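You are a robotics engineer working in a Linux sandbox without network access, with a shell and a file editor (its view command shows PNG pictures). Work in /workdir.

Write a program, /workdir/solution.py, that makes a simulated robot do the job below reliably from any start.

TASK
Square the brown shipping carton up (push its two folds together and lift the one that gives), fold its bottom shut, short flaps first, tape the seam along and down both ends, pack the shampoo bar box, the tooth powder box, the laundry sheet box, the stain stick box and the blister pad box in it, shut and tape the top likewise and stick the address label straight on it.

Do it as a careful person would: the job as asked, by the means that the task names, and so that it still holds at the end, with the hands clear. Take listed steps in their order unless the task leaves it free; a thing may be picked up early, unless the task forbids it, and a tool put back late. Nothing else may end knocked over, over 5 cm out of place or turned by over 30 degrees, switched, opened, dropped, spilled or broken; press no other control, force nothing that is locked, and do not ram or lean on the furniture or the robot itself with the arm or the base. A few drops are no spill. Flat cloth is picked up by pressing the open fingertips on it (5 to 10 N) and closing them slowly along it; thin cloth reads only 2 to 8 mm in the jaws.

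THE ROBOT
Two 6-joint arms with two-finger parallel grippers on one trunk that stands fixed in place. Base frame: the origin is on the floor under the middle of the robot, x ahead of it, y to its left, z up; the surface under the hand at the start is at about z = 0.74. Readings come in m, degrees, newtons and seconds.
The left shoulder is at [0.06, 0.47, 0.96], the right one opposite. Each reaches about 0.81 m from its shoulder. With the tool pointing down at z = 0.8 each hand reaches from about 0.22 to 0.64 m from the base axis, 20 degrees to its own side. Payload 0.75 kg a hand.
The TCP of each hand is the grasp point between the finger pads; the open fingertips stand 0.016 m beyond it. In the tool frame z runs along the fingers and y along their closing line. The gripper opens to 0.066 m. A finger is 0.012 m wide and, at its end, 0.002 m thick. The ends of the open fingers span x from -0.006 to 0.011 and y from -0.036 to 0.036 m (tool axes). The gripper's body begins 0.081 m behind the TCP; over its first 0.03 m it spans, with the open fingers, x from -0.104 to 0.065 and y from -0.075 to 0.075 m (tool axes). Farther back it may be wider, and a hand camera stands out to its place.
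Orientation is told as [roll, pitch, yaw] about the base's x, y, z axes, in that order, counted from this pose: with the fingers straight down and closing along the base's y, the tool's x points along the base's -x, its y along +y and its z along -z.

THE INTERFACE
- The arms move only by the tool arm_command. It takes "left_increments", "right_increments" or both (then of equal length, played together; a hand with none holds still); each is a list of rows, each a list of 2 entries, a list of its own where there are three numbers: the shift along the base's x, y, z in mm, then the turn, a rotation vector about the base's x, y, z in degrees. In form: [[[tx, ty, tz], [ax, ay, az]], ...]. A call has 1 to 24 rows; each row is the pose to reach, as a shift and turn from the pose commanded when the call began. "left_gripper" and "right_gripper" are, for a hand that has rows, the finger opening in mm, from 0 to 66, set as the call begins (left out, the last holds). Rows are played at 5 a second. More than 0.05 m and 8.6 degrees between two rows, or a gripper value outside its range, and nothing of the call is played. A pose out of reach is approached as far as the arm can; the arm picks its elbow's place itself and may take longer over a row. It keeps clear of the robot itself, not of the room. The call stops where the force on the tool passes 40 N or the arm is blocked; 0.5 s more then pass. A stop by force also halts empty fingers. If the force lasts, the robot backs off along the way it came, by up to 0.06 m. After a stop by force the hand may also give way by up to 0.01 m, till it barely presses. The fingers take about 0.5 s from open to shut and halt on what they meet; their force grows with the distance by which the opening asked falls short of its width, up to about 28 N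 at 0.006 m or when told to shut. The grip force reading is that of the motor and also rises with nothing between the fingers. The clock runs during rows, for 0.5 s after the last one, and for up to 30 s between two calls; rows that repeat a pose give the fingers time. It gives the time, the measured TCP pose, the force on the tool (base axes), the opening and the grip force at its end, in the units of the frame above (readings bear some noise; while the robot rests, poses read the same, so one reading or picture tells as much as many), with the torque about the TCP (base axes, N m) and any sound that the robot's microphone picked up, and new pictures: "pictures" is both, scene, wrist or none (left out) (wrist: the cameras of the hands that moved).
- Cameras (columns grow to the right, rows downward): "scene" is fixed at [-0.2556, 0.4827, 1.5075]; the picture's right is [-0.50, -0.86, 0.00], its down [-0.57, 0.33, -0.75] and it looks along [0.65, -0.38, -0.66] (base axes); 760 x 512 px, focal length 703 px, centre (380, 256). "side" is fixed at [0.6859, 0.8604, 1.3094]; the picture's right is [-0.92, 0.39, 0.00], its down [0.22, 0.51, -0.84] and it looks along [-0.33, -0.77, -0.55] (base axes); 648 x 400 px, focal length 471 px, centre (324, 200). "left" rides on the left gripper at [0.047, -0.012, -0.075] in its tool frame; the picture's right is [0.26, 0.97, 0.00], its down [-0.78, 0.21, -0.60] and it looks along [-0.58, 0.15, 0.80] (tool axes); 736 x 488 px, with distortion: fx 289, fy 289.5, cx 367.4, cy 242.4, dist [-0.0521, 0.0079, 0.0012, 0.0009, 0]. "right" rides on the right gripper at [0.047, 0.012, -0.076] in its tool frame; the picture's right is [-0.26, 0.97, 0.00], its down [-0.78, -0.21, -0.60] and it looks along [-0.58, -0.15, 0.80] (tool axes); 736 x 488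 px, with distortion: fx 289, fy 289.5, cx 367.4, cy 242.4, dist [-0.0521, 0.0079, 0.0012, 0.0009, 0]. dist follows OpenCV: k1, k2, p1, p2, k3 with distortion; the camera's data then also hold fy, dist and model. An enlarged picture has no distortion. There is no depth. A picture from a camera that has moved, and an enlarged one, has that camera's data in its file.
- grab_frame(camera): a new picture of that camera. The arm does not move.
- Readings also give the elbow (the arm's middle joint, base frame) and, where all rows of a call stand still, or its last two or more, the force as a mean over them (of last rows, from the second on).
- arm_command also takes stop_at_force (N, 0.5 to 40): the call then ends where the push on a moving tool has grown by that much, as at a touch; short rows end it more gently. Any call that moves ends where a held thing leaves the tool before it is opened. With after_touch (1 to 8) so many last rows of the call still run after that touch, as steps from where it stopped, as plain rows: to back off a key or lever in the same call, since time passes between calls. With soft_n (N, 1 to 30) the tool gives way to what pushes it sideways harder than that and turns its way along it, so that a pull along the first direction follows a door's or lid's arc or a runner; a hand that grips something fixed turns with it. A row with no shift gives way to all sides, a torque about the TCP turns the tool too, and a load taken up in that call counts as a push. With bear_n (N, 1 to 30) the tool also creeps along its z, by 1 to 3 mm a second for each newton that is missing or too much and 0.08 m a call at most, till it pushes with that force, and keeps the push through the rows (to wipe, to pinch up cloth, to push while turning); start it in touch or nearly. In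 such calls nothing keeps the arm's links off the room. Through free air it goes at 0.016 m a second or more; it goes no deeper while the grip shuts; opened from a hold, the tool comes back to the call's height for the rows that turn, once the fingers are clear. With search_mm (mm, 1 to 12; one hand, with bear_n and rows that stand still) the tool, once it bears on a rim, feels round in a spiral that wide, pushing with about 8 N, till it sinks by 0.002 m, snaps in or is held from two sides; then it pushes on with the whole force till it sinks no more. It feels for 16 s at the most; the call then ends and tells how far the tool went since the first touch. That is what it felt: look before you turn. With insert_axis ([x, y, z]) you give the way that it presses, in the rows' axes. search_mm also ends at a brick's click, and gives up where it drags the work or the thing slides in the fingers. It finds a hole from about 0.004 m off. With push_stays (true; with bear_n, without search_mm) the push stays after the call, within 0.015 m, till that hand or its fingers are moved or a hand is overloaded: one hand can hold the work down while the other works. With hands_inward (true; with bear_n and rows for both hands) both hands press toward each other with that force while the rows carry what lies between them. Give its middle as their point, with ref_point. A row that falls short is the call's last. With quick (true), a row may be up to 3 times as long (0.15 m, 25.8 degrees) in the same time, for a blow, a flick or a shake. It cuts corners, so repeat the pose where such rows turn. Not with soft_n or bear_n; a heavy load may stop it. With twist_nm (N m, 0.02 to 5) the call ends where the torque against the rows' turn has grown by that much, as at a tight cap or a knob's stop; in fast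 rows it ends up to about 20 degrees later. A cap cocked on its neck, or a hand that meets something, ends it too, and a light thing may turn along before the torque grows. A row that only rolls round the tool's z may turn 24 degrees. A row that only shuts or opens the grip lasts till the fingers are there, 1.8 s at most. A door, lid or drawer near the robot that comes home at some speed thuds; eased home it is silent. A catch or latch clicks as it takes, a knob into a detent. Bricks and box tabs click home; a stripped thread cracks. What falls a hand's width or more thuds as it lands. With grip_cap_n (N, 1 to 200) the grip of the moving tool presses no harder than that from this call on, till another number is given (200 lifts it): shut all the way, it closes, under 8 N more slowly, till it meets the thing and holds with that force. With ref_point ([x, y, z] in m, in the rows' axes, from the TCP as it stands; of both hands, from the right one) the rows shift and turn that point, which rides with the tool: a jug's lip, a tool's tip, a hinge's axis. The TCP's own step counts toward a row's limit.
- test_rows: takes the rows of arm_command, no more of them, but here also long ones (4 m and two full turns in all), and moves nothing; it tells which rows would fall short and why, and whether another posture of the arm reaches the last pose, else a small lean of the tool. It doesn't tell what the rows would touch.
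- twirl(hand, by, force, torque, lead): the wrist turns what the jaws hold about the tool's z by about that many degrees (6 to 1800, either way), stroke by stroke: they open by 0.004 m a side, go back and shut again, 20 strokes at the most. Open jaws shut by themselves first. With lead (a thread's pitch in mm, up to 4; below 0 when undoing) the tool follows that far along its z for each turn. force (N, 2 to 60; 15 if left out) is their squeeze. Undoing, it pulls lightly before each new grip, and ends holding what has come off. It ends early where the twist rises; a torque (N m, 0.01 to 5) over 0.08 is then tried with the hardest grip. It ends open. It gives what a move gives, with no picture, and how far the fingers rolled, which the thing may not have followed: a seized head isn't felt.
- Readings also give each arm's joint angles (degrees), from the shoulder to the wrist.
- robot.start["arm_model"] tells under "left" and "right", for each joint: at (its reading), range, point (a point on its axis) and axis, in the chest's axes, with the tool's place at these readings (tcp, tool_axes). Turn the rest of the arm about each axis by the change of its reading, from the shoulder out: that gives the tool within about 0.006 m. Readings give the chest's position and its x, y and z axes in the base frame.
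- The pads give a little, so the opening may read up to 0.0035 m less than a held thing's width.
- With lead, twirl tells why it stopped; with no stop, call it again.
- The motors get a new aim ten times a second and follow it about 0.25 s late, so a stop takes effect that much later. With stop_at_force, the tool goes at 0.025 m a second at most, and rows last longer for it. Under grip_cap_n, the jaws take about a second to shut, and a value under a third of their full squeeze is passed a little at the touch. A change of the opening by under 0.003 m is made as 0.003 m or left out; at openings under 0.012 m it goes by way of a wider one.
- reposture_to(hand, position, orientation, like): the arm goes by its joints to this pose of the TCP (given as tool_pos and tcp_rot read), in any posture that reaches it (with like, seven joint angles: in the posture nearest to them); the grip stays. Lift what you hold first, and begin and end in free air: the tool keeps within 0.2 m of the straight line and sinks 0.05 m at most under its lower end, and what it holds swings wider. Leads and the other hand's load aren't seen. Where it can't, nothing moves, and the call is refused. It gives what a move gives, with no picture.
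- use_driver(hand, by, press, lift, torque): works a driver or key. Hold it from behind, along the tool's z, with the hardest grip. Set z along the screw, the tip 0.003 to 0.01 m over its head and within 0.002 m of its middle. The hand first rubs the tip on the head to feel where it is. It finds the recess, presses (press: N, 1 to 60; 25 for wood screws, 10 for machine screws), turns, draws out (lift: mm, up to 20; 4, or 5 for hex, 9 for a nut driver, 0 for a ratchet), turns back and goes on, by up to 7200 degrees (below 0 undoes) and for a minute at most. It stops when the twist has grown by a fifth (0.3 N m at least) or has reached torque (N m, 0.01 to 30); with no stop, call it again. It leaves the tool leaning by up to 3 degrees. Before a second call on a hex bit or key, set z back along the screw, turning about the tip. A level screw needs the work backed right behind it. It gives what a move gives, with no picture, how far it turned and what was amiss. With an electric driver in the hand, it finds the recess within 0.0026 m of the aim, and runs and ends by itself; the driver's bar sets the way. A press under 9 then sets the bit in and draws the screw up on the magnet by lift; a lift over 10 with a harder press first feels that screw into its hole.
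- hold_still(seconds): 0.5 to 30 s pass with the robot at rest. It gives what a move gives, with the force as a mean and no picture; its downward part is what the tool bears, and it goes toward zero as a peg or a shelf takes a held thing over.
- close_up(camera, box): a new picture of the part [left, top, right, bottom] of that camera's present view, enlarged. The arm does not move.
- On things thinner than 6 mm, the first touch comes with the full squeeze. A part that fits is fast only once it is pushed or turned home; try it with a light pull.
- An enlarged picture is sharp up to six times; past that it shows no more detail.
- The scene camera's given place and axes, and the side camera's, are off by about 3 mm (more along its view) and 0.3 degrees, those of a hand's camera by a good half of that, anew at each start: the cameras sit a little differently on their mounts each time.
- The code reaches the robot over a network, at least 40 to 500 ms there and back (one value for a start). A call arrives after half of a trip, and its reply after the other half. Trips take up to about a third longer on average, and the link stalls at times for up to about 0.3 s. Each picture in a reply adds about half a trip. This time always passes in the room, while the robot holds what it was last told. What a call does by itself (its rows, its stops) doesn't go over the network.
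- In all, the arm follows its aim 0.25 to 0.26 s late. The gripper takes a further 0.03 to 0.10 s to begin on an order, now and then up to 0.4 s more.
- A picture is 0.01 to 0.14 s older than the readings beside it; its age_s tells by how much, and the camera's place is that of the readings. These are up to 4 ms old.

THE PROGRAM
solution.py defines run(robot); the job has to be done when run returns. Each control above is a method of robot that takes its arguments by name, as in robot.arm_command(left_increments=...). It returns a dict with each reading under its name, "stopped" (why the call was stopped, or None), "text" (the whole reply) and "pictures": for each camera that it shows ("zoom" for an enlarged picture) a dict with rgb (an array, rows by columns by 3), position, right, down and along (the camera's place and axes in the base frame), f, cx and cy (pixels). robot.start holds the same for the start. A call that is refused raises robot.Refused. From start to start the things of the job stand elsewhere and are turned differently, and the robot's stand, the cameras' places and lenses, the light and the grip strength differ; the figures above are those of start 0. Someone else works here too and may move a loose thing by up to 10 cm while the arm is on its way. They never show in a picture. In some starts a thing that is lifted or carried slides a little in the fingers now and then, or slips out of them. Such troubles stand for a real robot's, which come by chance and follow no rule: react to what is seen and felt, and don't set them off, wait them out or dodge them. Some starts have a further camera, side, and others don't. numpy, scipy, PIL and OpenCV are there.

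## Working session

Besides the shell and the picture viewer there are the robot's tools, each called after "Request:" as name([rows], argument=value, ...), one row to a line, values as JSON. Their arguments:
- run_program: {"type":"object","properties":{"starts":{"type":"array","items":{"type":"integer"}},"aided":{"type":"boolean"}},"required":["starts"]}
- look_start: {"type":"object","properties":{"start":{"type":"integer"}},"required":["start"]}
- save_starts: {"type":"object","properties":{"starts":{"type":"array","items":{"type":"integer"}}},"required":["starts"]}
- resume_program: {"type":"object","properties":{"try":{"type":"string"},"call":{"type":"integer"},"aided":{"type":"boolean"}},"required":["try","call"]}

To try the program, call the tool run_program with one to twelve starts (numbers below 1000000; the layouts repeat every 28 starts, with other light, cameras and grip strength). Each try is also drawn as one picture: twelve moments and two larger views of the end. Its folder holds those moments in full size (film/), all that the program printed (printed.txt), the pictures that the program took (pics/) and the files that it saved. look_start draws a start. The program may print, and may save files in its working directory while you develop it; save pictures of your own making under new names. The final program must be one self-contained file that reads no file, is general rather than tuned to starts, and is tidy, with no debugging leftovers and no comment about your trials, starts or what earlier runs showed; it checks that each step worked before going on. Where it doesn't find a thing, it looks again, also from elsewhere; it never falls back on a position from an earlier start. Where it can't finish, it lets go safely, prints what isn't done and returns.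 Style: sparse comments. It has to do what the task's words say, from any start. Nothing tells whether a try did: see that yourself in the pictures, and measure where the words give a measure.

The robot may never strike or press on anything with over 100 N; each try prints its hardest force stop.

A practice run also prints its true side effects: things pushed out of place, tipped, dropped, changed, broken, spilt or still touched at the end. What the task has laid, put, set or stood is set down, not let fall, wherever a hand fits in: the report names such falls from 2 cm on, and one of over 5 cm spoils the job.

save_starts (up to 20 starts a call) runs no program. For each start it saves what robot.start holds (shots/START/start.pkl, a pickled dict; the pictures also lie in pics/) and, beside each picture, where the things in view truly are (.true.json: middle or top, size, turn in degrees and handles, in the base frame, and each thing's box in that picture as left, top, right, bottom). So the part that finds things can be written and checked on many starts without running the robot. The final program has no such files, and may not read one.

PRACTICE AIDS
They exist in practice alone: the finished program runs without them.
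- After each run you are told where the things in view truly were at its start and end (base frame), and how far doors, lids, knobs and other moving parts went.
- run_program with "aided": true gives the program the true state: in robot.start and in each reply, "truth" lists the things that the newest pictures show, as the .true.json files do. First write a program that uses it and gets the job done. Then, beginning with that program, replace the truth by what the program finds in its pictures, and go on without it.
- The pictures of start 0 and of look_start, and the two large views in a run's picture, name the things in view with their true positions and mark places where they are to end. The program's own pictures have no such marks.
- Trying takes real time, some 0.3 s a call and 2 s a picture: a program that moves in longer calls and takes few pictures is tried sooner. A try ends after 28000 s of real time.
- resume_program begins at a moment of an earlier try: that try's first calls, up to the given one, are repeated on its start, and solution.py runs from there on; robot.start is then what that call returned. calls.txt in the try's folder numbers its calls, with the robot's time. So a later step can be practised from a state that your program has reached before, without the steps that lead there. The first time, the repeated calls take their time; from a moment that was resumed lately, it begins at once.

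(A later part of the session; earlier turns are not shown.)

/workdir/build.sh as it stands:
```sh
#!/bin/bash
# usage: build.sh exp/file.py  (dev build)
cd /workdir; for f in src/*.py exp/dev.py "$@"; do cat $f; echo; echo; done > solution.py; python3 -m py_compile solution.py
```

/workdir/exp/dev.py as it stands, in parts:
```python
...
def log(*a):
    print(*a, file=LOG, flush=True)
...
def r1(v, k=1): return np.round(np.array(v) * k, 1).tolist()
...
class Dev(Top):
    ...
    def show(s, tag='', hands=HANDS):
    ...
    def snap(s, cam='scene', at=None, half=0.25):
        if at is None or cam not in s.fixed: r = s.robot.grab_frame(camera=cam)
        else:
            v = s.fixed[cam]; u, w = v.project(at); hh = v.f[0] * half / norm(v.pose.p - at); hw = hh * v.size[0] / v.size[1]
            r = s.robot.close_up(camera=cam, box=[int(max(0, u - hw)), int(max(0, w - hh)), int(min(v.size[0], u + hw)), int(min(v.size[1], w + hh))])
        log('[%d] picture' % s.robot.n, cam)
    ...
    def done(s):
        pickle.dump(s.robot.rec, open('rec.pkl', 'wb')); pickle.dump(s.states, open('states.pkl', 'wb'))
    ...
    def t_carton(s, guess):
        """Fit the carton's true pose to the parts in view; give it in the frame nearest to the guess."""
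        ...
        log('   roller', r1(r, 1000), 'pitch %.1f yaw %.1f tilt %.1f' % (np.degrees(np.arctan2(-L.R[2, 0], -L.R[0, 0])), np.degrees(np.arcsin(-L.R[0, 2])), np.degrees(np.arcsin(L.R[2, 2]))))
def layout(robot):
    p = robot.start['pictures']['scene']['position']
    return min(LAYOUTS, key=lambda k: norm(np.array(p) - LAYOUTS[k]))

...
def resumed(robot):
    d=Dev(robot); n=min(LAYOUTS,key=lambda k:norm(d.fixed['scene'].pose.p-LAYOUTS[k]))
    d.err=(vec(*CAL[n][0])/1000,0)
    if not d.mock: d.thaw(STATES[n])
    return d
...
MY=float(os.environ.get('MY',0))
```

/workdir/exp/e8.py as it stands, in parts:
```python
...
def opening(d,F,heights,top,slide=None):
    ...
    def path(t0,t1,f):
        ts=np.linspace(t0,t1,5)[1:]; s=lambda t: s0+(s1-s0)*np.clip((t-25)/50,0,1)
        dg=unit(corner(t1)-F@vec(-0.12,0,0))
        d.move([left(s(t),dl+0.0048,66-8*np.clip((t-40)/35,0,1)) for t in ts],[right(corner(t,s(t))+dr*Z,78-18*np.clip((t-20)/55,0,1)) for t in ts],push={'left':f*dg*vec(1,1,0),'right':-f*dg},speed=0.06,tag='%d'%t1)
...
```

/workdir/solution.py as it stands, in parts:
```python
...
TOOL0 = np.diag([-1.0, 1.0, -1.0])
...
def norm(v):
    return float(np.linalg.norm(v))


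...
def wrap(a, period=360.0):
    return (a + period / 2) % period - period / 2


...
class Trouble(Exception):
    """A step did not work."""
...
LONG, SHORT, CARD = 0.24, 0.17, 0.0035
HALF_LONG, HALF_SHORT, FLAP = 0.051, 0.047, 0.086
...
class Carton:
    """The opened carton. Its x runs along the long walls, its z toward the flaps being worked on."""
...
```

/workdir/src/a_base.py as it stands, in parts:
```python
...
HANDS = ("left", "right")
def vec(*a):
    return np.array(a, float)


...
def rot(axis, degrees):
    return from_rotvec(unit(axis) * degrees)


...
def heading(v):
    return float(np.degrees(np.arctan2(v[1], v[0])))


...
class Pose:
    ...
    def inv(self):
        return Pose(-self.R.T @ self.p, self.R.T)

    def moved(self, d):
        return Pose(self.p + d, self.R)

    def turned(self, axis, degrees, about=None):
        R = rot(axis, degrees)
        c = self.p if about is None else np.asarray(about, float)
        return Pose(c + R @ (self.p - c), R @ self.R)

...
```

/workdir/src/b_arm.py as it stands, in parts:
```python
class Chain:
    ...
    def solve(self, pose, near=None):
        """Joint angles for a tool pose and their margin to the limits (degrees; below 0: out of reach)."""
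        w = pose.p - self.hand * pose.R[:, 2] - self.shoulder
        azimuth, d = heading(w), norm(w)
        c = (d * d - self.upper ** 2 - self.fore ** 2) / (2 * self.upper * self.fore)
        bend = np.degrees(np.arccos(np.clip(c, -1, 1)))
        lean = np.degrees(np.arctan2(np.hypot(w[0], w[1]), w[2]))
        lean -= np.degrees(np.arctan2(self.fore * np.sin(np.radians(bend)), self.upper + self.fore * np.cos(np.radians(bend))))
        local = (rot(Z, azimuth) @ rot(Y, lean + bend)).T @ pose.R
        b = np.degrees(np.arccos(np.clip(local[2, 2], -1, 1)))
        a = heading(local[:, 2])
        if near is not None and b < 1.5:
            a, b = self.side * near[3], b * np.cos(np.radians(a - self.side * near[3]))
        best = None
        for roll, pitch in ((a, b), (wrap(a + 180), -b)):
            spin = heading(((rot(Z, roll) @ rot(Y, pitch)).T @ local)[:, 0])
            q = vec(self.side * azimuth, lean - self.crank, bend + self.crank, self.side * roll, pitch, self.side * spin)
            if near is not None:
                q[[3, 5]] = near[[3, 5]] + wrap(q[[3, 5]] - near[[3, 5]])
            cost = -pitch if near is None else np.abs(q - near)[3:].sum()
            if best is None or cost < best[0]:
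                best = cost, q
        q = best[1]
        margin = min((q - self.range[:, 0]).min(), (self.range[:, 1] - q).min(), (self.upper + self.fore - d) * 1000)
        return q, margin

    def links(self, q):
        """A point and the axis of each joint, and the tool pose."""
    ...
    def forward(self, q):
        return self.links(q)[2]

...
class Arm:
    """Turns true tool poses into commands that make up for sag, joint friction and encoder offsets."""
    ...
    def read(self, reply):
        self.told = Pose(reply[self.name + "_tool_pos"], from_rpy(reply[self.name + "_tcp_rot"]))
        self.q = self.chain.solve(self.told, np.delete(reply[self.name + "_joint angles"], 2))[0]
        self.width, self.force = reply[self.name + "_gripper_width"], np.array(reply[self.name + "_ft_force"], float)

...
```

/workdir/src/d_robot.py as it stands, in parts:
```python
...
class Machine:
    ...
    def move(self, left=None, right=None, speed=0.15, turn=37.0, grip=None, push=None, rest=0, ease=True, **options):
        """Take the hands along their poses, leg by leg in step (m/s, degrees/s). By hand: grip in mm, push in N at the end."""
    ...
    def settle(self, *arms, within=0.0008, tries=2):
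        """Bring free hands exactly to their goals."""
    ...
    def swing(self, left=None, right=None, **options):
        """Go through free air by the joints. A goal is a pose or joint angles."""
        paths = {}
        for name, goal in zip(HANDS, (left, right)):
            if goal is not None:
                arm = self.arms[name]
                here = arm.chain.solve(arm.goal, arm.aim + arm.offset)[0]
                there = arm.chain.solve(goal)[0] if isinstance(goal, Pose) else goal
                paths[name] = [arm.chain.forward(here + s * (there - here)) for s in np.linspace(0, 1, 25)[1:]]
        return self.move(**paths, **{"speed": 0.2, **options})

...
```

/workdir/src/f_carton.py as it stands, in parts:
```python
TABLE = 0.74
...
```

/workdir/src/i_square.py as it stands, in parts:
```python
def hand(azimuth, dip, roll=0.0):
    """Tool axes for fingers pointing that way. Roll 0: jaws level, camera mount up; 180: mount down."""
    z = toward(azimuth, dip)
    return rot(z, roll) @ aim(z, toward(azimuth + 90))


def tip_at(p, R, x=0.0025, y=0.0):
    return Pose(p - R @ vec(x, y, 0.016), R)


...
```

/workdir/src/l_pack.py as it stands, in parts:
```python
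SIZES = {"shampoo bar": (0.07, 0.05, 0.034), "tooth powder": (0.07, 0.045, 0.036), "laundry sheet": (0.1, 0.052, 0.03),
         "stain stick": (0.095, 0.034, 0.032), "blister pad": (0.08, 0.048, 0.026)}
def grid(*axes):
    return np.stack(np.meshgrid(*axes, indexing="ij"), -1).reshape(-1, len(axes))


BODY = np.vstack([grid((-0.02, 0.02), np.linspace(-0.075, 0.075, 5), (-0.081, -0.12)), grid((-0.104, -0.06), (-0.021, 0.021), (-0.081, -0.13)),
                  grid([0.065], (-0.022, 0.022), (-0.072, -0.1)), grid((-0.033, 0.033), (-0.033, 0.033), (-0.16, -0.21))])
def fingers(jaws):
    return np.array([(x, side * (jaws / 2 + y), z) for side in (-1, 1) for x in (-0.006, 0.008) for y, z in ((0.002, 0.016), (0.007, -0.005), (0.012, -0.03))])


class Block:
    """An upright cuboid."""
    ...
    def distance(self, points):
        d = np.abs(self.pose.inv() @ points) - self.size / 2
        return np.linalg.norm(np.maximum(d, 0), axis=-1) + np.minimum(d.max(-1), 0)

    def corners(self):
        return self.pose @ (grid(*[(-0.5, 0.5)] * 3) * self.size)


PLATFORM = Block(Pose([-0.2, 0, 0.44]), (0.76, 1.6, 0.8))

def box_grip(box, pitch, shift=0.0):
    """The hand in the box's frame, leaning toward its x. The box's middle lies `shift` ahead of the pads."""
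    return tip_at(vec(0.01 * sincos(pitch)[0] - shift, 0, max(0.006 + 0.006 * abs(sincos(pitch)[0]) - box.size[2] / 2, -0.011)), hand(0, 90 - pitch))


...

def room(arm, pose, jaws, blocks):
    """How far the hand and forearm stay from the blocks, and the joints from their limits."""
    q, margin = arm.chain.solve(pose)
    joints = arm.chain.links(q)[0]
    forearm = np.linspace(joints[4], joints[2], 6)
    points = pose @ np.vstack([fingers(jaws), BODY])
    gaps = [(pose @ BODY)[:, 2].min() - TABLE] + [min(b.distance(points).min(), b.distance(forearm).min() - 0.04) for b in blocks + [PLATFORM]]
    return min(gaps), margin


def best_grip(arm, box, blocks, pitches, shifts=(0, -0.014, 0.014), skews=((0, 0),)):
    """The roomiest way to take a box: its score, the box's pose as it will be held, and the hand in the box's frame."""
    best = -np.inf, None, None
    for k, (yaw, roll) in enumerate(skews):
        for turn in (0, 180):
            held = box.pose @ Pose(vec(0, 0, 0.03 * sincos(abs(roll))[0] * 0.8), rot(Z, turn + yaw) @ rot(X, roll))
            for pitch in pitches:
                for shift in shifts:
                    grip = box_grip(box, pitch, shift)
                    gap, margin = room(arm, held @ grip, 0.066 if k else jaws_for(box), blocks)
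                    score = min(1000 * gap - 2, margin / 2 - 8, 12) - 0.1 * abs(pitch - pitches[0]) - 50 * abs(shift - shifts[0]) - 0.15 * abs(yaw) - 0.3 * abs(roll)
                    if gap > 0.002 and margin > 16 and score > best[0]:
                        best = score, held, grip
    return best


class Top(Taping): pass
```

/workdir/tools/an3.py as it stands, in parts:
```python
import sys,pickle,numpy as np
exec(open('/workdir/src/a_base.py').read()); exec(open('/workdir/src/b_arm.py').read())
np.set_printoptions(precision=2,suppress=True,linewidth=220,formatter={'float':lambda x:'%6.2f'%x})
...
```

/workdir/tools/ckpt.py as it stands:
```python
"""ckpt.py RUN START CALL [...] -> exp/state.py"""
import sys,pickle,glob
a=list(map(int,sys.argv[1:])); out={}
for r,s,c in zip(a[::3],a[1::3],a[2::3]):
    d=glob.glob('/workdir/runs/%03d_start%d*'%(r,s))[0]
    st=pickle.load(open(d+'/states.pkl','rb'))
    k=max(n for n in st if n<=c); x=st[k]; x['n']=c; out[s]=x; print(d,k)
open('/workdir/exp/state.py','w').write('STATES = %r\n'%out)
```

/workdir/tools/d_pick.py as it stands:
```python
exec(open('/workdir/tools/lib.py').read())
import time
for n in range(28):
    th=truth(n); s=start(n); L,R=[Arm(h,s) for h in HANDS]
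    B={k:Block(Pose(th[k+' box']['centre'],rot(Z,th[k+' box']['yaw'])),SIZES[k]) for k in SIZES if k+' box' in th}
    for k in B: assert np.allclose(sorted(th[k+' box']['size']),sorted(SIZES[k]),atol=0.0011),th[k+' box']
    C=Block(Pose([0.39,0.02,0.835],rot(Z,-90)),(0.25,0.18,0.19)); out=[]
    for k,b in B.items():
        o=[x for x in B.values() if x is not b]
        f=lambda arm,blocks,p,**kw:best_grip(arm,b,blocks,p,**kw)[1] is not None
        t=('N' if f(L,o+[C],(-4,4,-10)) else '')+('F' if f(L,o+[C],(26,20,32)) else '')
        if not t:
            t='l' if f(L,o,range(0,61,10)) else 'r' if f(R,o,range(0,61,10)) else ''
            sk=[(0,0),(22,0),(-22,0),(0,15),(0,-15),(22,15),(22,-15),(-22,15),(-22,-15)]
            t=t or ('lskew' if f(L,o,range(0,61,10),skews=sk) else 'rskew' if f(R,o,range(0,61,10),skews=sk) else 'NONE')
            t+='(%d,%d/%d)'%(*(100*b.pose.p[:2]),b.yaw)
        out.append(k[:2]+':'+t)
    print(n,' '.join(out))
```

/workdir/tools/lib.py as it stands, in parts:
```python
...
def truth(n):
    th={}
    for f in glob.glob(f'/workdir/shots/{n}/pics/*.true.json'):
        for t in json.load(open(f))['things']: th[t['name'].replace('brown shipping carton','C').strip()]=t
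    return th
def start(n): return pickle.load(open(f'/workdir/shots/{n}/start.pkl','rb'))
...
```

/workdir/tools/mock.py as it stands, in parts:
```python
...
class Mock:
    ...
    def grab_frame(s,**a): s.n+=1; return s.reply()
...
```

```bash
cd /workdir && python - <<'E'
s=open('src/b_arm.py').read()
s=s.replace("(self.upper + self.fore - d) * 1000)","(self.upper + self.fore - d) * 400)")
open('src/b_arm.py','w').write(s)
s=open('src/l_pack.py').read()
s=s.replace("margin / 2 - 8, 12)","margin - 4, 12)").replace("margin > 16","margin > 5")
open('src/l_pack.py','w').write(s)
E
time python tools/d_pick.py | sed 's/[a-z][a-z]:NF //g; s/[a-z][a-z]:NF$//' | paste - - ; python - <<'E'
exec(open('/workdir/tools/lib.py').read())
L=Arm('left',start(0)); print(L.chain.range.T,L.chain.crank,L.chain.upper,L.chain.fore)
for p in(0,20,30,40,50,60,70):
    for r in np.arange(0.9,0.4,-0.005):
        q,m=L.chain.solve(tip_at(vec(0.06+r,0.47,0.75),hand(0,90-p)))
        if m>5: print(p,round(r,3),q); break
E
```

```text
0 	1 bl:N
2 st:F 	3 st:l(68,28/-67) bl:NONE(67,17/-122)
4 sh:l(34,21/-171) bl:F	5 st:lskew(63,8/30) 
6 la:l(28,13/168) 	7 
8 st:lskew(63,13/-146) 	9 bl:F
10 	11 bl:l(73,41/-44)
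12 la:lskew(71,35/109) st:lskew(65,18/48) 	13 sh:l(31,5/85) to:l(42,8/148) st:N bl:rskew(65,-15/-105)
14 la:lskew(60,7/-115) 	15 st:lskew(64,14/89) bl:F
16 sh:N 	17 bl:lskew(56,7/-121)
18 	19 la:lskew(70,45/100) st:NONE(70,17/-134) 
20 st:lskew(68,21/95) 	21 bl:lskew(69,26/67)
22 st:lskew(66,17/107) 	23 
24 bl:rskew(60,-6/165)	25 la:F st:lskew(62,5/86) bl:F
26 la:N 	27 
[[-175. -104.    2. -175. -105. -175.]
 [ 175.   70.  178.  175.  126.  175.]] 11.221302502840139 0.3058031229402341 0.3000517455373323
0 0.585 [ 0.01 64.23 39.48 -0.   76.29  0.01]
20 0.655 [ 0.01 63.99 42.38 -0.   53.64  0.01]
30 0.685 [ 0.01 64.22 45.   -0.01 40.78  0.01]
40 0.71 [ 0.01 64.86 48.03 -0.01 27.11  0.02]
50 0.72 [ 0.01 63.84 55.76 -0.04 10.4   0.05]
real	0m8.496s
user	0m8.449s
sys	0m0.094s
```

```bash
cd /workdir && python - <<'E'
s=open('src/l_pack.py').read()
i=s.index('def box_grip')
s=s[:i]+'''def room(arm, pose, jaws, blocks):
    """How far the hand and forearm stay from the blocks (m), and the joints from their limits (degrees)."""
    q, margin = arm.chain.solve(pose)
    if margin < 0:
        return 0, margin
    joints = arm.chain.links(q)[0]
    forearm = np.linspace(joints[4], joints[2], 6)
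    points = pose @ np.vstack([BODY, fingers(jaws)])
    gaps = [min(b.distance(points).min(), b.distance(forearm).min() - 0.04) for b in blocks + [PLATFORM]]
    return min(points[:len(BODY), 2].min() - TABLE, *gaps), min(margin, q[4] - 6)


def box_grip(box, pitch, shift=0.0, yaw=0.0, roll=0.0):
    """The hand in the box's frame, leaning toward its x, and the opening; None if the jaws cannot hold it so."""
    R = rot(Z, yaw) @ rot(X, roll) @ hand(0, 90 - pitch)
    top = box.size[2] / 2
    low = (fingers(0.066) @ R.T)[:, 2].min()
    pose = Pose(vec(-shift, 0, max(0.005 - 0.0001 * abs(roll) - top, top - 0.026) - low), R)
    sides = grid(np.linspace(-0.5, 0.5, 26), (-0.5, 0.5), np.linspace(-0.5, 0.5, 13)) * box.size
    seen = pose.inv() @ sides
    caught = (np.abs(seen[:, 0] - 0.001) < 0.008) & (seen[:, 2] < 0.016)
    deep = sides[caught & (sides[:, 2] < top - 0.007), 1]
    if len(deep) and deep.min() < 0 < deep.max() and np.ptp(seen[caught, 1]) < 0.057:
        y = seen[caught, 1]
        return pose @ Pose(vec(0, (y.min() + y.max()) / 2, 0)), min(np.ptp(y) + 0.022, 0.066)


def best_grip(arm, box, blocks, pitches, shifts=(0, -0.014, 0.014), skews=((0, 0),)):
    """The roomiest way to take a box: the box as it will be held, the hand in its frame and the opening."""
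    best = -np.inf, None
    for yaw, roll in skews:
        for pitch in pitches:
            for shift in shifts:
                worth = -0.1 * abs(pitch - pitches[0]) - 100 * abs(shift - shifts[0]) - 0.12 * abs(yaw) - 0.2 * abs(roll)
                grip = worth + 10 > best[0] and box_grip(box, pitch, shift, yaw, roll)
                for held in (box.pose, box.pose.turned(Z, 180)) if grip else ():
                    gap, margin = room(arm, held @ grip[0], grip[1], blocks)
                    score = worth + min(1000 * gap - 2, margin - 3, 10)
                    if gap > 0.002 and margin > 3 and score > best[0]:
                        best = score, (Block(held, box.size), *grip)
    return best[1]


SKEWS = [(yaw, roll) for roll in (0, 12, -12, 22, -22) for yaw in (0, 12, -12, 24, -24)]
FAR, NEAR = ((26, 20, 32), (0.005, 0.016)), ((-3, -9, 3), (-0.014, -0.022, -0.005))
STOWAGE = (("shampoo bar", FAR, 1, 21), ("tooth powder", FAR, 1, -19), ("blister pad", NEAR, -1, 21), ("stain stick", NEAR, -1, -19),
           ("laundry sheet", ((14, 8, 20, 28), (0, 0.012, -0.012)), 0, 0))


def stowed(carton, box, grip, end, roll):
    """Where the hand sets a box down in the carton: in a corner, leaning by `roll`, or across the others."""
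    pose = Pose(vec(0, 0, 0), rot(X, roll) if end else rot(Z, 22))
    body = pose @ grip @ BODY
    low, high = body.min(0), body.max(0)
    along = np.clip(end * (0.105 - box.size[0] / 2 - 0.005 * (end > 0)), -0.108 - low[0], 0.108 - high[0])
    floor = -0.045 if end else -0.01
    return carton.pose @ pose.moved(vec(along, -(low[1] + high[1]) / 2, floor - Block(pose, box.size).corners()[:, 2].min())) @ grip


class Packing(Taping):
    def pick(self, arm, box, grip, jaws, height):
        """Take a box and lift it till the hand is at that height."""
        grasp = box.pose @ grip
        near = grasp.moved(-0.04 * grasp.R[:, 2] + 0.005 * Z)
        high = near.moved((height - near.p[2]) * Z)
        arm.point = vec(0, 0, 0)
        self.swing(**{arm.name: high}, grip={arm.name: 1000 * jaws})
        self.move(**{arm.name: near})
        self.settle(arm, within=0.0015, tries=1)
        self.move(**{arm.name: grasp}, speed=0.06, tag='at box')
        self.move(grip={arm.name: 0}, rest=4, grip_cap_n=9, tag='shut')
        arm.load = [(-0.7 * Z, vec(0, 0, 0))]
        self.move(**{arm.name: [grasp.moved(0.03 * Z), high]}, tag='lifted')

    def set_down(self, arm, pose, jaws):
        self.move(**{arm.name: pose.moved(0.012 * Z)}, speed=0.1)
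        self.settle(arm, within=0.002, tries=1)
        self.move(**{arm.name: pose}, speed=0.04, tag='set')
        arm.load = []
        self.move(grip={arm.name: 1000 * jaws}, rest=2, tag='open')

    def stow(self, carton, box, grip, jaws, end, roll):
        arm = self.left
        inside = stowed(carton, box, grip, end, roll)
        way, side = carton.pose.R[:, 0], carton.pose.R[:, 1]
        lean = max(0, 14 - np.degrees(np.arcsin(inside.R[:, 2] @ way)))
        mouth = inside.moved((0.875 - inside.p[2]) * Z - 0.003 * np.sign(roll) * side)
        over = mouth.moved(0.105 * Z).turned(side, -lean)
        self.swing(over)
        self.move(mouth, speed=0.1, tag='mouth')
        self.move(inside.moved(0.04 * Z), speed=0.06, tag='in')
        self.set_down(arm, inside, min(jaws, box.size[1] + 0.013))
        self.move([inside.moved(0.04 * Z), mouth, over], speed=0.12, tag='out')


class Top(Packing): pass
'''
open('src/l_pack.py','w').write(s)
s=open('src/d_robot.py').read()
s=s.replace('''                paths[name] = [arm.chain.forward(here + s * (there - here)) for s in np.linspace(0, 1, 25)[1:]]
''','''                path = [arm.chain.forward(here + s * (there - here)) for s in np.linspace(0, 1, 25)]
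                paths[name] = [p.moved(max(0, min(path[0].p[2], path[-1].p[2]) - p.p[2]) * Z) for p in path[1:]]
''')
open('src/d_robot.py','w').write(s)
E
cat > tools/d_pick.py <<'E'
exec(open('/workdir/tools/lib.py').read())
import time
for n in range(28):
    th=truth(n); s=start(n); L,R=[Arm(h,s) for h in HANDS]
    B={k:Block(Pose(th[k+' box']['centre'],rot(Z,th[k+' box']['yaw'])),SIZES[k]) for k in SIZES if k+' box' in th}
    C=Block(Pose([0.39,0.02,0.835],rot(Z,-90)),(0.25,0.18,0.19)); out=[]
    for k,how,_,_ in STOWAGE:
        b=B[k]; o=[x for x in B.values() if x is not b]
        if best_grip(L,b,o+[C],*how): continue
        t='NONE'
        for arm in(L,R):
            g=best_grip(arm,b,o,range(0,51,10),(0,0.014,0.028),SKEWS)
            if g:
                P=g[0].pose@g[1]; y=g[1].R[:,1]; gap,m=room(arm,P,g[2],o)
                t='%s tilt %.0f yaw %.0f roll %.0f sh %.0f m %.0f'%(arm.name,np.degrees(np.arccos(-P.R[2,2])),heading(y)-90,np.degrees(np.arcsin(y[2])),-1000*g[1].p[0],m); break
        out.append(k[:2]+'(%d,%d/%d) '%(*(100*b.pose.p[:2]),b.yaw)+t)
    if out: print(n,' | '.join(out))
E
time python tools/d_pick.py
```

```text
0 sh(27,30/-27) left tilt 0 yaw 0 roll 0 sh -0 m 20
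2 st(57,13/-31) left tilt 20 yaw 0 roll 0 sh -0 m 15
3 bl(67,17/-122) NONE | st(68,28/-67) left tilt 29 yaw 0 roll 22 sh 0 m 15
4 sh(34,21/-171) left tilt 0 yaw 0 roll 0 sh -0 m 34 | bl(65,20/-172) left tilt 32 yaw 0 roll -12 sh -0 m 13
5 st(63,8/30) left tilt 45 yaw -24 roll -22 sh -2 m 9
6 la(28,13/168) left tilt 0 yaw 0 roll 0 sh -0 m 35
8 st(63,13/-146) left tilt 29 yaw 0 roll -22 sh -0 m 11
9 bl(73,30/-5) left tilt 40 yaw 0 roll 0 sh 28 m 13
11 bl(73,41/-44) left tilt 32 yaw 0 roll 12 sh 28 m 12
12 st(65,18/48) left tilt 29 yaw -12 roll -22 sh -1 m 11 | la(71,35/109) left tilt 32 yaw 0 roll 12 sh 28 m 8
13 sh(31,5/85) left tilt 0 yaw 0 roll 0 sh -0 m 27 | to(42,8/148) left tilt 0 yaw 0 roll 0 sh -0 m 20 | bl(65,-15/-105) right tilt 41 yaw -12 roll -12 sh 13 m 12
14 la(60,7/-115) NONE
15 bl(70,35/128) left tilt 32 yaw 0 roll 12 sh 0 m 12 | st(64,14/89) left tilt 37 yaw 12 roll 22 sh -1 m 12
16 sh(25,38/-13) left tilt 12 yaw 0 roll -12 sh -0 m 18
17 bl(56,7/-121) left tilt 23 yaw 12 roll 12 sh -0 m 6
19 st(70,17/-134) left tilt 45 yaw -24 roll -22 sh -2 m 4 | la(70,45/100) left tilt 16 yaw 0 roll 12 sh 28 m 3
20 st(68,21/95) left tilt 37 yaw 12 roll 22 sh -1 m 11
21 bl(69,26/67) NONE
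22 st(66,17/107) left tilt 37 yaw 0 roll 22 sh 14 m 13
24 bl(60,-6/165) right tilt 41 yaw 12 roll 12 sh 27 m 12
25 st(62,5/86) left tilt 45 yaw 24 roll 22 sh 12 m 11
real	0m4.450s
user	0m4.280s
sys	0m0.163s
```

```bash
cd /workdir && python - <<'E'
s=open('src/l_pack.py').read()
s=s.replace('''

class Top(Packing): pass
''','''
    def nudge(self, box):
        """Push the far end of a box outward, so that it comes to point at the left shoulder."""
        arm = self.left
        out = heading(box.pose.p - arm.chain.shoulder)
        skew = wrap(box.yaw - out, 180)
        pose, side = Pose(box.pose.p, rot(Z, out + skew)), np.sign(skew)
        length, width = box.size[:2]
        touch = lambda back: pose @ vec(length / 2 - 0.014, side * (width / 2 + back), 0.012 - box.size[2] / 2)
        at = lambda p: tip_at(p, hand(out, 45), -0.0025)
        pivot = pose @ vec(-length / 2, 0, 0)
        arm.point = vec(0, 0, 0.016)
        self.swing(at(touch(0.02) + 0.09 * Z), grip={"left": 0})
        self.move(at(touch(0.02)), speed=0.08)
        self.move([at(pivot + rot(Z, -side * a) @ (touch(0) - pivot)) for a in np.linspace(0, 42, 7)], speed=0.04, tag='nudge')
        self.move(arm.goal.moved(-0.12 * arm.goal.R[:, 2]))

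    def parking(self, arm, held, grip, jaws, blocks):
        """A free place for a box, handy for the left hand."""
        shoulder, spots = self.left.chain.shoulder, []
        for x, y in grid(np.arange(self.edge + 0.06, 0.6, 0.025), np.arange(-0.2, 0.58, 0.025)):
            out = vec(x, y, held.pose.p[2]) - shoulder
            spot = Block(Pose(shoulder + out, rot(Z, heading(vec(x, y, 0) - arm.chain.shoulder))), held.size)
            rim = spot.pose @ (grid((-0.5, 0, 0.5), (-0.5, 0.5), [-0.4]) * held.size)
            gap = min(b.distance(rim).min() for b in blocks)
            if gap > 0.02:
                spots.append((min(gap, 0.05) - 0.2 * abs(norm(out[:2]) - 0.41), spot.pose))
        for _, pose in sorted(spots, key=lambda s: -s[0]):
            gap, margin = room(arm, pose @ grip, jaws, blocks)
            if gap > 0.008 and margin > 8:
                return pose
        raise Trouble("there is no room to put a box aside")

    def shift_box(self, name, boxes, blocks, height):
        box, others = boxes[name], blocks + [b for k, b in boxes.items() if k != name]
        for arm in (self.left, self.right):
            way = best_grip(arm, box, others, range(0, 51, 10), (0, 0.014, 0.028), SKEWS)
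            if way:
                held, grip, jaws = way
                there = self.parking(arm, held, grip, jaws, others) @ grip
                log('shift', name, arm.name, r1(there.p, 1000))
                self.pick(arm, held, grip, jaws, height)
                self.swing(**{arm.name: there.moved((height - there.p[2]) * Z)})
                self.set_down(arm, there, jaws)
                self.move(**{arm.name: [there.moved(-0.04 * there.R[:, 2]), there.moved((height - there.p[2]) * Z)]})
                return
        self.nudge(box)

    def pack(self, carton):
        left = dict.fromkeys(SIZES)
        for name, how, end, roll in STOWAGE:
            for _ in range(4):
                carton, boxes = self.t_carton(carton), {k: b for k, b in self.t_boxes().items() if k in left}
                walls = Block(carton.pose.moved(0.043 * Z), (0.25, 0.18, 0.19))
                way = best_grip(self.left, boxes[name], [walls] + [b for k, b in boxes.items() if k != name], *how)
                if way:
                    break
                self.shift_box(name, boxes, [walls, Block(carton.pose, (0.42, 0.7, 0.1))][:1], 0.9)
            self.pick(self.left, *way, 0.98)
            self.stow(carton, *way, end, roll)
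            self.robot.grab_frame(camera='left'); self.t_boxes(carton)
            del left[name]


class Top(Packing): pass
''')
open('src/l_pack.py','w').write(s)
s=open('exp/dev.py').read()
s=s.replace('''def layout(robot):''','''    edge = 0.29
    def t_boxes(s, c=None):
        if not s.mock and c is None: s.seen()
        out = {k: Block(Pose(np.array(t['centre']) + s.err[0], rot(Z, t['yaw'])), SIZES[k]) for k in SIZES for t in [s.truth.get(k + ' box')] if t}
        log('boxes', *['%s%s/%d/%d' % (k[:2], np.round(1000 * (c.pose.inv() @ b.pose.p if c else b.pose.p)).astype(int).tolist(), wrap(b.yaw - (c.yaw if c else 0), 180), s.truth[k + ' box'].get('tilt', 0)) for k, b in out.items() if not c or norm(b.pose.p - c.pose.p) < 0.16])
        return out
def layout(robot):''')
open('exp/dev.py','w').write(s)
E
cat > exp/e29.py <<'E'
def run(robot):
    d=resumed(robot); L,Rt=d.left,d.right
    try:
        c=d.t_carton(Carton(Pose([0.39,MY,TABLE+HALF_LONG+CARD],rot(Z,-90))))
        d.move(L.goal.moved(0.12*Z),Rt.goal.moved(0.12*Z))
        d.swing(Pose([0.35,0.3,1.02],TOOL0),Pose([0.33,-0.4,1.0],TOOL0))
        d.pack(c)
        d.keep['c']=c.pose; d.snap('scene',c.pose.p,0.2); d.show()
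    finally: d.done()
E
python tools/ckpt.py 53 9 213; ./build.sh exp/state.py exp/e29.py && sed -i 's/self.t_boxes().items() if k in left}/self.t_boxes().items() if k in left}/' solution.py && python tools/mock.py 9; grep -E "shift|mouth|set" /tmp/mock/log.txt | sed 's/ d=.*q=/ q=/; s/#.*//' | head -40
```

```text
/workdir/runs/053_start9 213
call 1 row 2 right ['limit 0 q=[ 63.  44.  12.   0. 124.  63.]']
call 2 row 0 right ['limit 0 q=[ 60.  37.  18.  -0. 124.  60.]']
call 4 row 5 left ['jump [ 29.  -3. 150. -74.  17. 101.]->[  29.    4.  151. -101.   16.  129.]']
call 8 row 1 left ['jump [  27.    9.  148. -115.   16.  141.]->[ 27.   2. 148. -89.  15. 114.]']
call 23 row 12 left ['limit 1 q=[ 51.  54.  20.  28.  99. -31.]']
call 30 row 9 left ['limit 1 q=[ 50.  54.  20.  28.  99. -30.]']
[10] mouth t=21.0 rt=0  | l [417 -64 882] q=[55 40 71 7 29 -46] 
[14] set t=26.4 rt=0  | l [420 -65 787] q=[55 50 72 10 19 -50] 
[24] mouth t=46.3 rt=0  | l [360 -41 879] q=[51 52 46 28 78 -41] 
[28] set t=51.7 rt=0  | l [362 -37 783] q=[50 58 51 30 68 -47] Traceback (most recent call last):
  File "/workdir/tools/mock.py", line 61, in <module>
    m=Mock(int(n)); m.said=set(); G['run'](m); print('start',n,'calls',m.n,'t %.0f'%m.t)
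                                  ~~~~~~~~^^^
  File "solution.py", line 1207, in run
    d.pack(c)
    ~~~~~~^^^
  File "solution.py", line 1025, in pack
    self.shift_box(name, boxes, [walls, Block(carton.pose, (0.42, 0.7, 0.1))][:1], 0.9)
    ~~~~~~~~~~~~~~^^^^^^^^^^^^^^^^^^^^^^^^^^^^^^^^^^^^^^^^^^^^^^^^^^^^^^^^^^^^^^^^^^^^^
  File "solution.py", line 1007, in shift_box
    there = self.parking(arm, held, grip, jaws, others) @ grip
            ~~~~~~~~~~~~^^^^^^^^^^^^^^^^^^^^^^^^^^^^^^^
  File "solution.py", line 999, in parking
    raise Trouble("there is no room to put a box aside")
sol.Trouble: there is no room to put a box aside
```

```bash
cd /workdir && python - <<'E'
s=open('src/l_pack.py').read()
s=s.replace('''FAR, NEAR = ((26, 20, 32), (0.005, 0.016)), ((-3, -9, 3), (-0.014, -0.022, -0.005))
STOWAGE = (("shampoo bar", FAR, 1, 21), ("tooth powder", FAR, 1, -19), ("blister pad", NEAR, -1, 21), ("stain stick", NEAR, -1, -19),
           ("laundry sheet", ((14, 8, 20, 28), (0, 0.012, -0.012)), 0, 0))
''','''STOWAGE = (("shampoo bar", (23, 18), (0.012, 0.018), 1, 20), ("tooth powder", (31, 26), (0.005, 0.015), 1, -20),
           ("blister pad", (-3, -8, 2), (-0.016, -0.023), -1, 20), ("stain stick", (0, -6, 4), (-0.018, -0.028), -1, -20),
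           ("laundry sheet", (14, 8, 20, 28), (0, 0.012, -0.012), 0, 0))
''').replace("for name, how, end, roll in STOWAGE","for name, *how, end, roll in STOWAGE")
s=s.replace('''        lean = max(0, 14 - np.degrees(np.arcsin(inside.R[:, 2] @ way)))
        mouth = inside.moved((0.875 - inside.p[2]) * Z - 0.003 * np.sign(roll) * side)
        over = mouth.moved(0.105 * Z).turned(side, -lean)
''','''        mouth = inside.moved((0.865 - inside.p[2]) * Z - 0.003 * np.sign(roll) * side)
        for lean in range(0, 25, 4):
            over = mouth.moved(0.115 * Z).turned(side, -lean).moved(-0.0012 * lean * way * (end > 0))
            if arm.chain.solve(over)[1] > 12:
                break
''')
s=s.replace('''            spot = Block(Pose(shoulder + out, rot(Z, heading(vec(x, y, 0) - arm.chain.shoulder))), held.size)
            rim = spot.pose @ (grid((-0.5, 0, 0.5), (-0.5, 0.5), [-0.4]) * held.size)
            gap = min(b.distance(rim).min() for b in blocks)
            if gap > 0.02:
                spots.append((min(gap, 0.05) - 0.2 * abs(norm(out[:2]) - 0.41), spot.pose))
''','''            for turn in (0, 45, -45, 90, -90):
                pose = Pose(shoulder + out, rot(Z, heading(vec(x, y, 0) - arm.chain.shoulder) + turn))
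                rim = pose @ (grid((-0.5, 0, 0.5), (-0.5, 0.5), [-0.4]) * held.size)
                gap = min(b.distance(rim).min() for b in blocks)
                if gap > 0.02:
                    spots.append((min(gap, 0.05) - 0.2 * abs(norm(out[:2]) - 0.44) - 0.0001 * abs(turn), pose))
''').replace("if gap > 0.008 and margin > 8:","if gap > 0.008 and margin > 14:")
s=s.replace("[walls, Block(carton.pose, (0.42, 0.7, 0.1))][:1]","[walls, Block(carton.pose, (0.48, 1, 0.01))]")
s=s.replace('''                log('shift', name, arm.name, r1(there.p, 1000))
''','''                log('shift', name, arm.name, r1(there.p, 1000)); self.t_moved(name, there @ grip.inv())
''')
open('src/l_pack.py','w').write(s)
s=open('exp/dev.py').read()
s=s.replace('''    edge = 0.29
''','''    edge = 0.29
    def t_moved(s, name, pose):
        if s.mock: s.robot.r.start['truth'] = [dict(t, centre=pose.p.tolist(), yaw=heading(pose.R[:, 0])) if t['name'] == name + ' box' else t for t in s.robot.r.start['truth']]
''')
open('exp/dev.py','w').write(s)
E
cat > tools/d_slot.py <<'E'
exec(open('/workdir/tools/lib.py').read())
L=Arm('left',start(0))
for xc,yc in((0.39,0.04),(0.41,0.0)):
  c=Carton(Pose([xc,yc,0.7928],rot(Z,-90)))
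  rim=c.pose@np.vstack([grid(np.linspace(-.12,.12,40),(-.085,.085),[0.137]),grid((-.12,.12),np.linspace(-.085,.085,30),[0.133])])
  for name,pitches,shifts,end,roll in STOWAGE:
    b=Block(Pose([0,0,0]),SIZES[name])
    for p in pitches:
        g,j=box_grip(b,p,shifts[0]); P=stowed(c,b,g,end,roll); q,m=L.chain.solve(P); J=L.chain.links(q)[0]
        fa=np.linspace(J[4],J[2],30); d=np.linalg.norm(fa[:,None]-rim[None],axis=2).min()
        B=c.pose.inv()@P@BODY; bc=c.pose.inv()@P@g.inv()
        print(name[:5],p,'box',np.round(bc.p*1000),'u',np.round(1000*B[:,0].min()),np.round(1000*B[:,0].max()),'v',np.round(1000*B[:,1].max()),'z',np.round(1000*B[:,2].min()),'fore %.0f'%(1000*d),'q',np.round(q),'m %.0f %.0f'%(m,L.chain.solve(P.moved((0.865-P.p[2])*Z))[1]))
E
python tools/d_slot.py;  ./build.sh exp/state.py exp/e29.py && python tools/mock.py 9; grep -E "^shift" /tmp/mock/log.txt
```

```text
shamp 23 box [ 56.  35. -20.] u -69.0 108.0 v 79.0 z 19.0 fore 57 q [ 53.  45.  81.  -2.  24. -39.] m 25 34
shamp 18 box [ 46.  36. -20.] u -62.0 108.0 v 79.0 z 26.0 fore 59 q [ 54.  45.  80.  -9.  29. -33.] m 25 33
tooth 31 box [ 65. -33. -20.] u -76.0 107.0 v 80.0 z 8.0 fore 57 q [ 47.  52.  70.  44.  55. -62.] m 18 27
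tooth 26 box [ 55. -34. -20.] u -72.0 108.0 v 79.0 z 15.0 fore 58 q [ 47.  52.  68.  38.  59. -58.] m 18 26
blist -3 box [-63.  37. -25.] u -108.0 64.0 v 77.0 z 33.0 fore 61 q [ 53.  43.  82. -25.  47. -21.] m 27 36
blist -8 box [-65.  37. -25.] u -103.0 72.0 v 78.0 z 31.0 fore 60 q [ 54.  45.  78. -26.  54. -19.] m 25 33
blist 2 box [-56.  37. -25.] u -108.0 62.0 v 77.0 z 33.0 fore 61 q [ 52.  42.  85. -22.  41. -23.] m 28 37
stain 0 box [-57. -36. -24.] u -104.0 64.0 v 77.0 z 32.0 fore 60 q [ 47.  51.  68.  15.  76. -48.] m 19 26
stain -6 box [-57. -36. -24.] u -97.0 78.0 v 78.0 z 30.0 fore 60 q [ 49.  54.  61.  11.  83. -46.] m 16 20
stain 4 box [-54. -37. -24.] u -108.0 62.0 v 78.0 z 31.0 fore 61 q [ 46.  49.  71.  18.  72. -50.] m 21 29
laund 14 box [0. 9. 5.] u -89.0 83.0 v 79.0 z 67.0 fore 102 q [ 50.  41.  79.   6.  47. -21.] m 29 34
laund 8 box [0. 5. 5.] u -81.0 93.0 v 78.0 z 74.0 fore 107 q [ 51.  44.  73.   3.  56. -18.] m 26 31
laund 20 box [ 0. 13.  5.] u -108.0 73.0 v 79.0 z 58.0 fore 88 q [ 49.  39.  85.  10.  38. -26.] m 31 37
laund 28 box [23. 18.  5.] u -108.0 81.0 v 80.0 z 46.0 fore 79 q [ 50.  39.  86.  18.  29. -32.] m 31 37
shamp 23 box [ 56.  35. -20.] u -69.0 108.0 v 79.0 z 19.0 fore 54 q [ 54.  53.  65.  -3.  32. -38.] m 17 24
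shamp 18 box [ 46.  36. -20.] u -62.0 108.0 v 79.0 z 26.0 fore 56 q [ 54.  53.  63.  -8.  38. -34.] m 17 22
tooth 31 box [ 65. -33. -20.] u -76.0 107.0 v 80.0 z 8.0 fore 51 q [ 48.  61.  50.  39.  62. -53.] m 9 12
tooth 26 box [ 55. -34. -20.] u -72.0 108.0 v 79.0 z 15.0 fore 57 q [ 49.  62.  47.  35.  67. -50.] m 8 10
blist -3 box [-63.  37. -25.] u -108.0 64.0 v 77.0 z 33.0 fore 59 q [ 54.  51.  67. -22.  55. -24.] m 19 25
blist -8 box [-65.  37. -25.] u -103.0 72.0 v 78.0 z 31.0 fore 58 q [ 55.  54.  61. -24.  62. -23.] m 16 20
blist 2 box [-56.  37. -25.] u -108.0 62.0 v 77.0 z 33.0 fore 60 q [ 53.  49.  70. -20.  49. -26.] m 21 28
stain 0 box [-57. -36. -24.] u -104.0 64.0 v 77.0 z 32.0 fore 60 q [ 48.  61.  47.  15.  86. -45.] m 9 9
stain -6 box [-57. -36. -24.] u -97.0 78.0 v 78.0 z 30.0 fore 60 q [ 50.  67.  35.  11.  96. -42.] m 3 3
stain 4 box [-54. -37. -24.] u -108.0 62.0 v 78.0 z 31.0 fore 61 q [ 48.  59.  51.  18.  81. -46.] m 11 12
laund 14 box [0. 9. 5.] u -89.0 83.0 v 79.0 z 67.0 fore 99 q [ 51.  49.  62.   5.  55. -19.] m 21 21
laund 8 box [0. 5. 5.] u -81.0 93.0 v 78.0 z 74.0 fore 101 q [ 52.  53.  54.   2.  65. -17.] m 17 14
laund 20 box [ 0. 13.  5.] u -108.0 73.0 v 79.0 z 58.0 fore 87 q [ 50.  46.  69.   8.  45. -23.] m 24 28
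laund 28 box [23. 18.  5.] u -108.0 81.0 v 80.0 z 46.0 fore 78 q [ 51.  47.  71.  14.  36. -27.] m 23 29
call 1 row 2 right ['limit 0 q=[ 63.  44.  12.   0. 124.  63.]']
call 2 row 0 right ['limit 0 q=[ 60.  37.  18.  -0. 124.  60.]']
start 9 calls 87 t 159
shift blister pad left [462.4, 318.9, 762.4]
```

Request:
resume_program(try="053_start9", call=213, aided=true)

```text
start 9: the program ran to its end; ended at 517 s after 115 calls; force stops 0; side effects: none; picture: runs/054_start9/film.png
truly, at the start (base frame, m): brown shipping carton middle [0.447, 0.091, 0.742], turned -94.0 degrees; shampoo bar box middle [0.374, 0.376, 0.757], turned -178.0 degrees; brown shipping carton inside top [0.402, 0.095, 0.828], turned -94.0 degrees; tooth powder box middle [0.51, 0.356, 0.758], turned -23.0 degrees; laundry sheet box middle [0.598, 0.466, 0.755], turned 5.0 degrees; stain stick box middle [0.545, 0.561, 0.756], turned -170.0 degrees; blister pad box middle [0.732, 0.308, 0.753], turned -6.0 degrees; address label middle [0.538, -0.456, 0.815], turned -97.0 degrees; brown shipping carton back bottom flap middle [0.34, -0.071, 0.752], turned to 0.0 degrees (shut 90.0, open 0.0); brown shipping carton right bottom flap middle [0.341, -0.106, 0.745], turned to -0.0 degrees (shut 90.0, open 0.0); brown shipping carton front bottom flap middle [0.353, 0.098, 0.742], turned to 0.0 degrees (shut 90.0, open 0.0); brown shipping carton back wall middle [0.434, -0.078, 0.752], turned to 178.0 degrees (shut 90.0, open 0.0); brown shipping carton left bottom flap middle [0.36, 0.133, 0.749], turned to 0.0 degrees (shut 90.0, open 0.0); brown shipping carton left wall middle [0.449, 0.126, 0.749], turned to 2.0 degrees (shut 90.0, open 0.0); brown shipping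 carton back top flap middle [0.527, -0.085, 0.752], turned to 0.0 degrees (shut 90.0, open 0.0); brown shipping carton front top flap middle [0.54, 0.084, 0.742], turned to 0.0 degrees (shut 90.0, open 0.0)
truly, at the end (base frame, m): brown shipping carton middle [0.309, 0.021, 0.792], turned 90.0 degrees; shampoo bar box middle [0.437, -0.02, 0.764], turned -90.0 degrees; brown shipping carton inside top [0.396, 0.021, 0.748], turned 90.0 degrees; tooth powder box middle [0.357, -0.035, 0.765], turned -93.0 degrees; laundry sheet box middle [0.409, 0.024, 0.795], turned -67.0 degrees; stain stick box middle [0.353, 0.076, 0.763], turned 91.0 degrees; blister pad box middle [0.438, 0.083, 0.76], turned -90.0 degrees; address label middle [0.538, -0.456, 0.815], turned -97.0 degrees; brown shipping carton back top flap middle [0.483, 0.021, 0.886], turned to 0.3 degrees (shut 90.0, open 0.0); brown shipping carton front top flap middle [0.309, 0.021, 0.886], turned to 0.1 degrees (shut 90.0, open 0.0); brown shipping carton right top flap middle [0.396, 0.142, 0.882], turned to 1.4 degrees (shut 90.0, open 0.0); brown shipping carton left top flap middle [0.396, -0.1, 0.882], turned to 1.4 degrees (shut 90.0, open 0.0); brown shipping carton back wall middle [0.483, 0.021, 0.792], turned to 90.3 degrees (shut 90.0, open 0.0); brown shipping carton right wall middle [0.397, 0.143, 0.792], turned to 89.7 degrees (shut 90.0, open 0.0); brown shipping carton left wall middle [0.396, -0.101, 0.792], turned to 89.7 degrees (shut 90.0, open 0.0); brown shipping carton back bottom flap middle [0.44, 0.021, 0.742], turned to 90.0 degrees (shut 90.0, open 0.0)
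truly, parts that move: brown shipping carton back bottom flap turns from 90 (shut) to 0 (open) degrees: 0 at the start, 0 to 90.3 on the way, 90 at the end; brown shipping carton right bottom flap turns from 90 (shut) to 0 (open) degrees: -0 at the start, -0 to 90 on the way, 89.7 at the end; brown shipping carton front bottom flap turns from 90 (shut) to 0 (open) degrees: 0 at the start, 0 to 90.3 on the way, 90 at the end; brown shipping carton back wall turns from 90 (shut) to 0 (open) degrees: 178 at the start, 90.3 to 178 on the way, 90.3 at the end; brown shipping carton left bottom flap turns from 90 (shut) to 0 (open) degrees: 0 at the start, 0 to 90 on the way, 89.7 at the end; brown shipping carton left wall turns from 90 (shut) to 0 (open) degrees: 2 at the start, 2 to 89.7 on the way, 89.7 at the end; brown shipping carton back top flap turns from 90 (shut) to 0 (open) degrees: 0 at the start, 0 to 0.3 on the way, 0.3 at the end; brown shipping carton front top flap turns from 90 (shut) to 0 (open) degrees: 0 at the start, 0 to 0.4 on the way, 0.1 at the end
```

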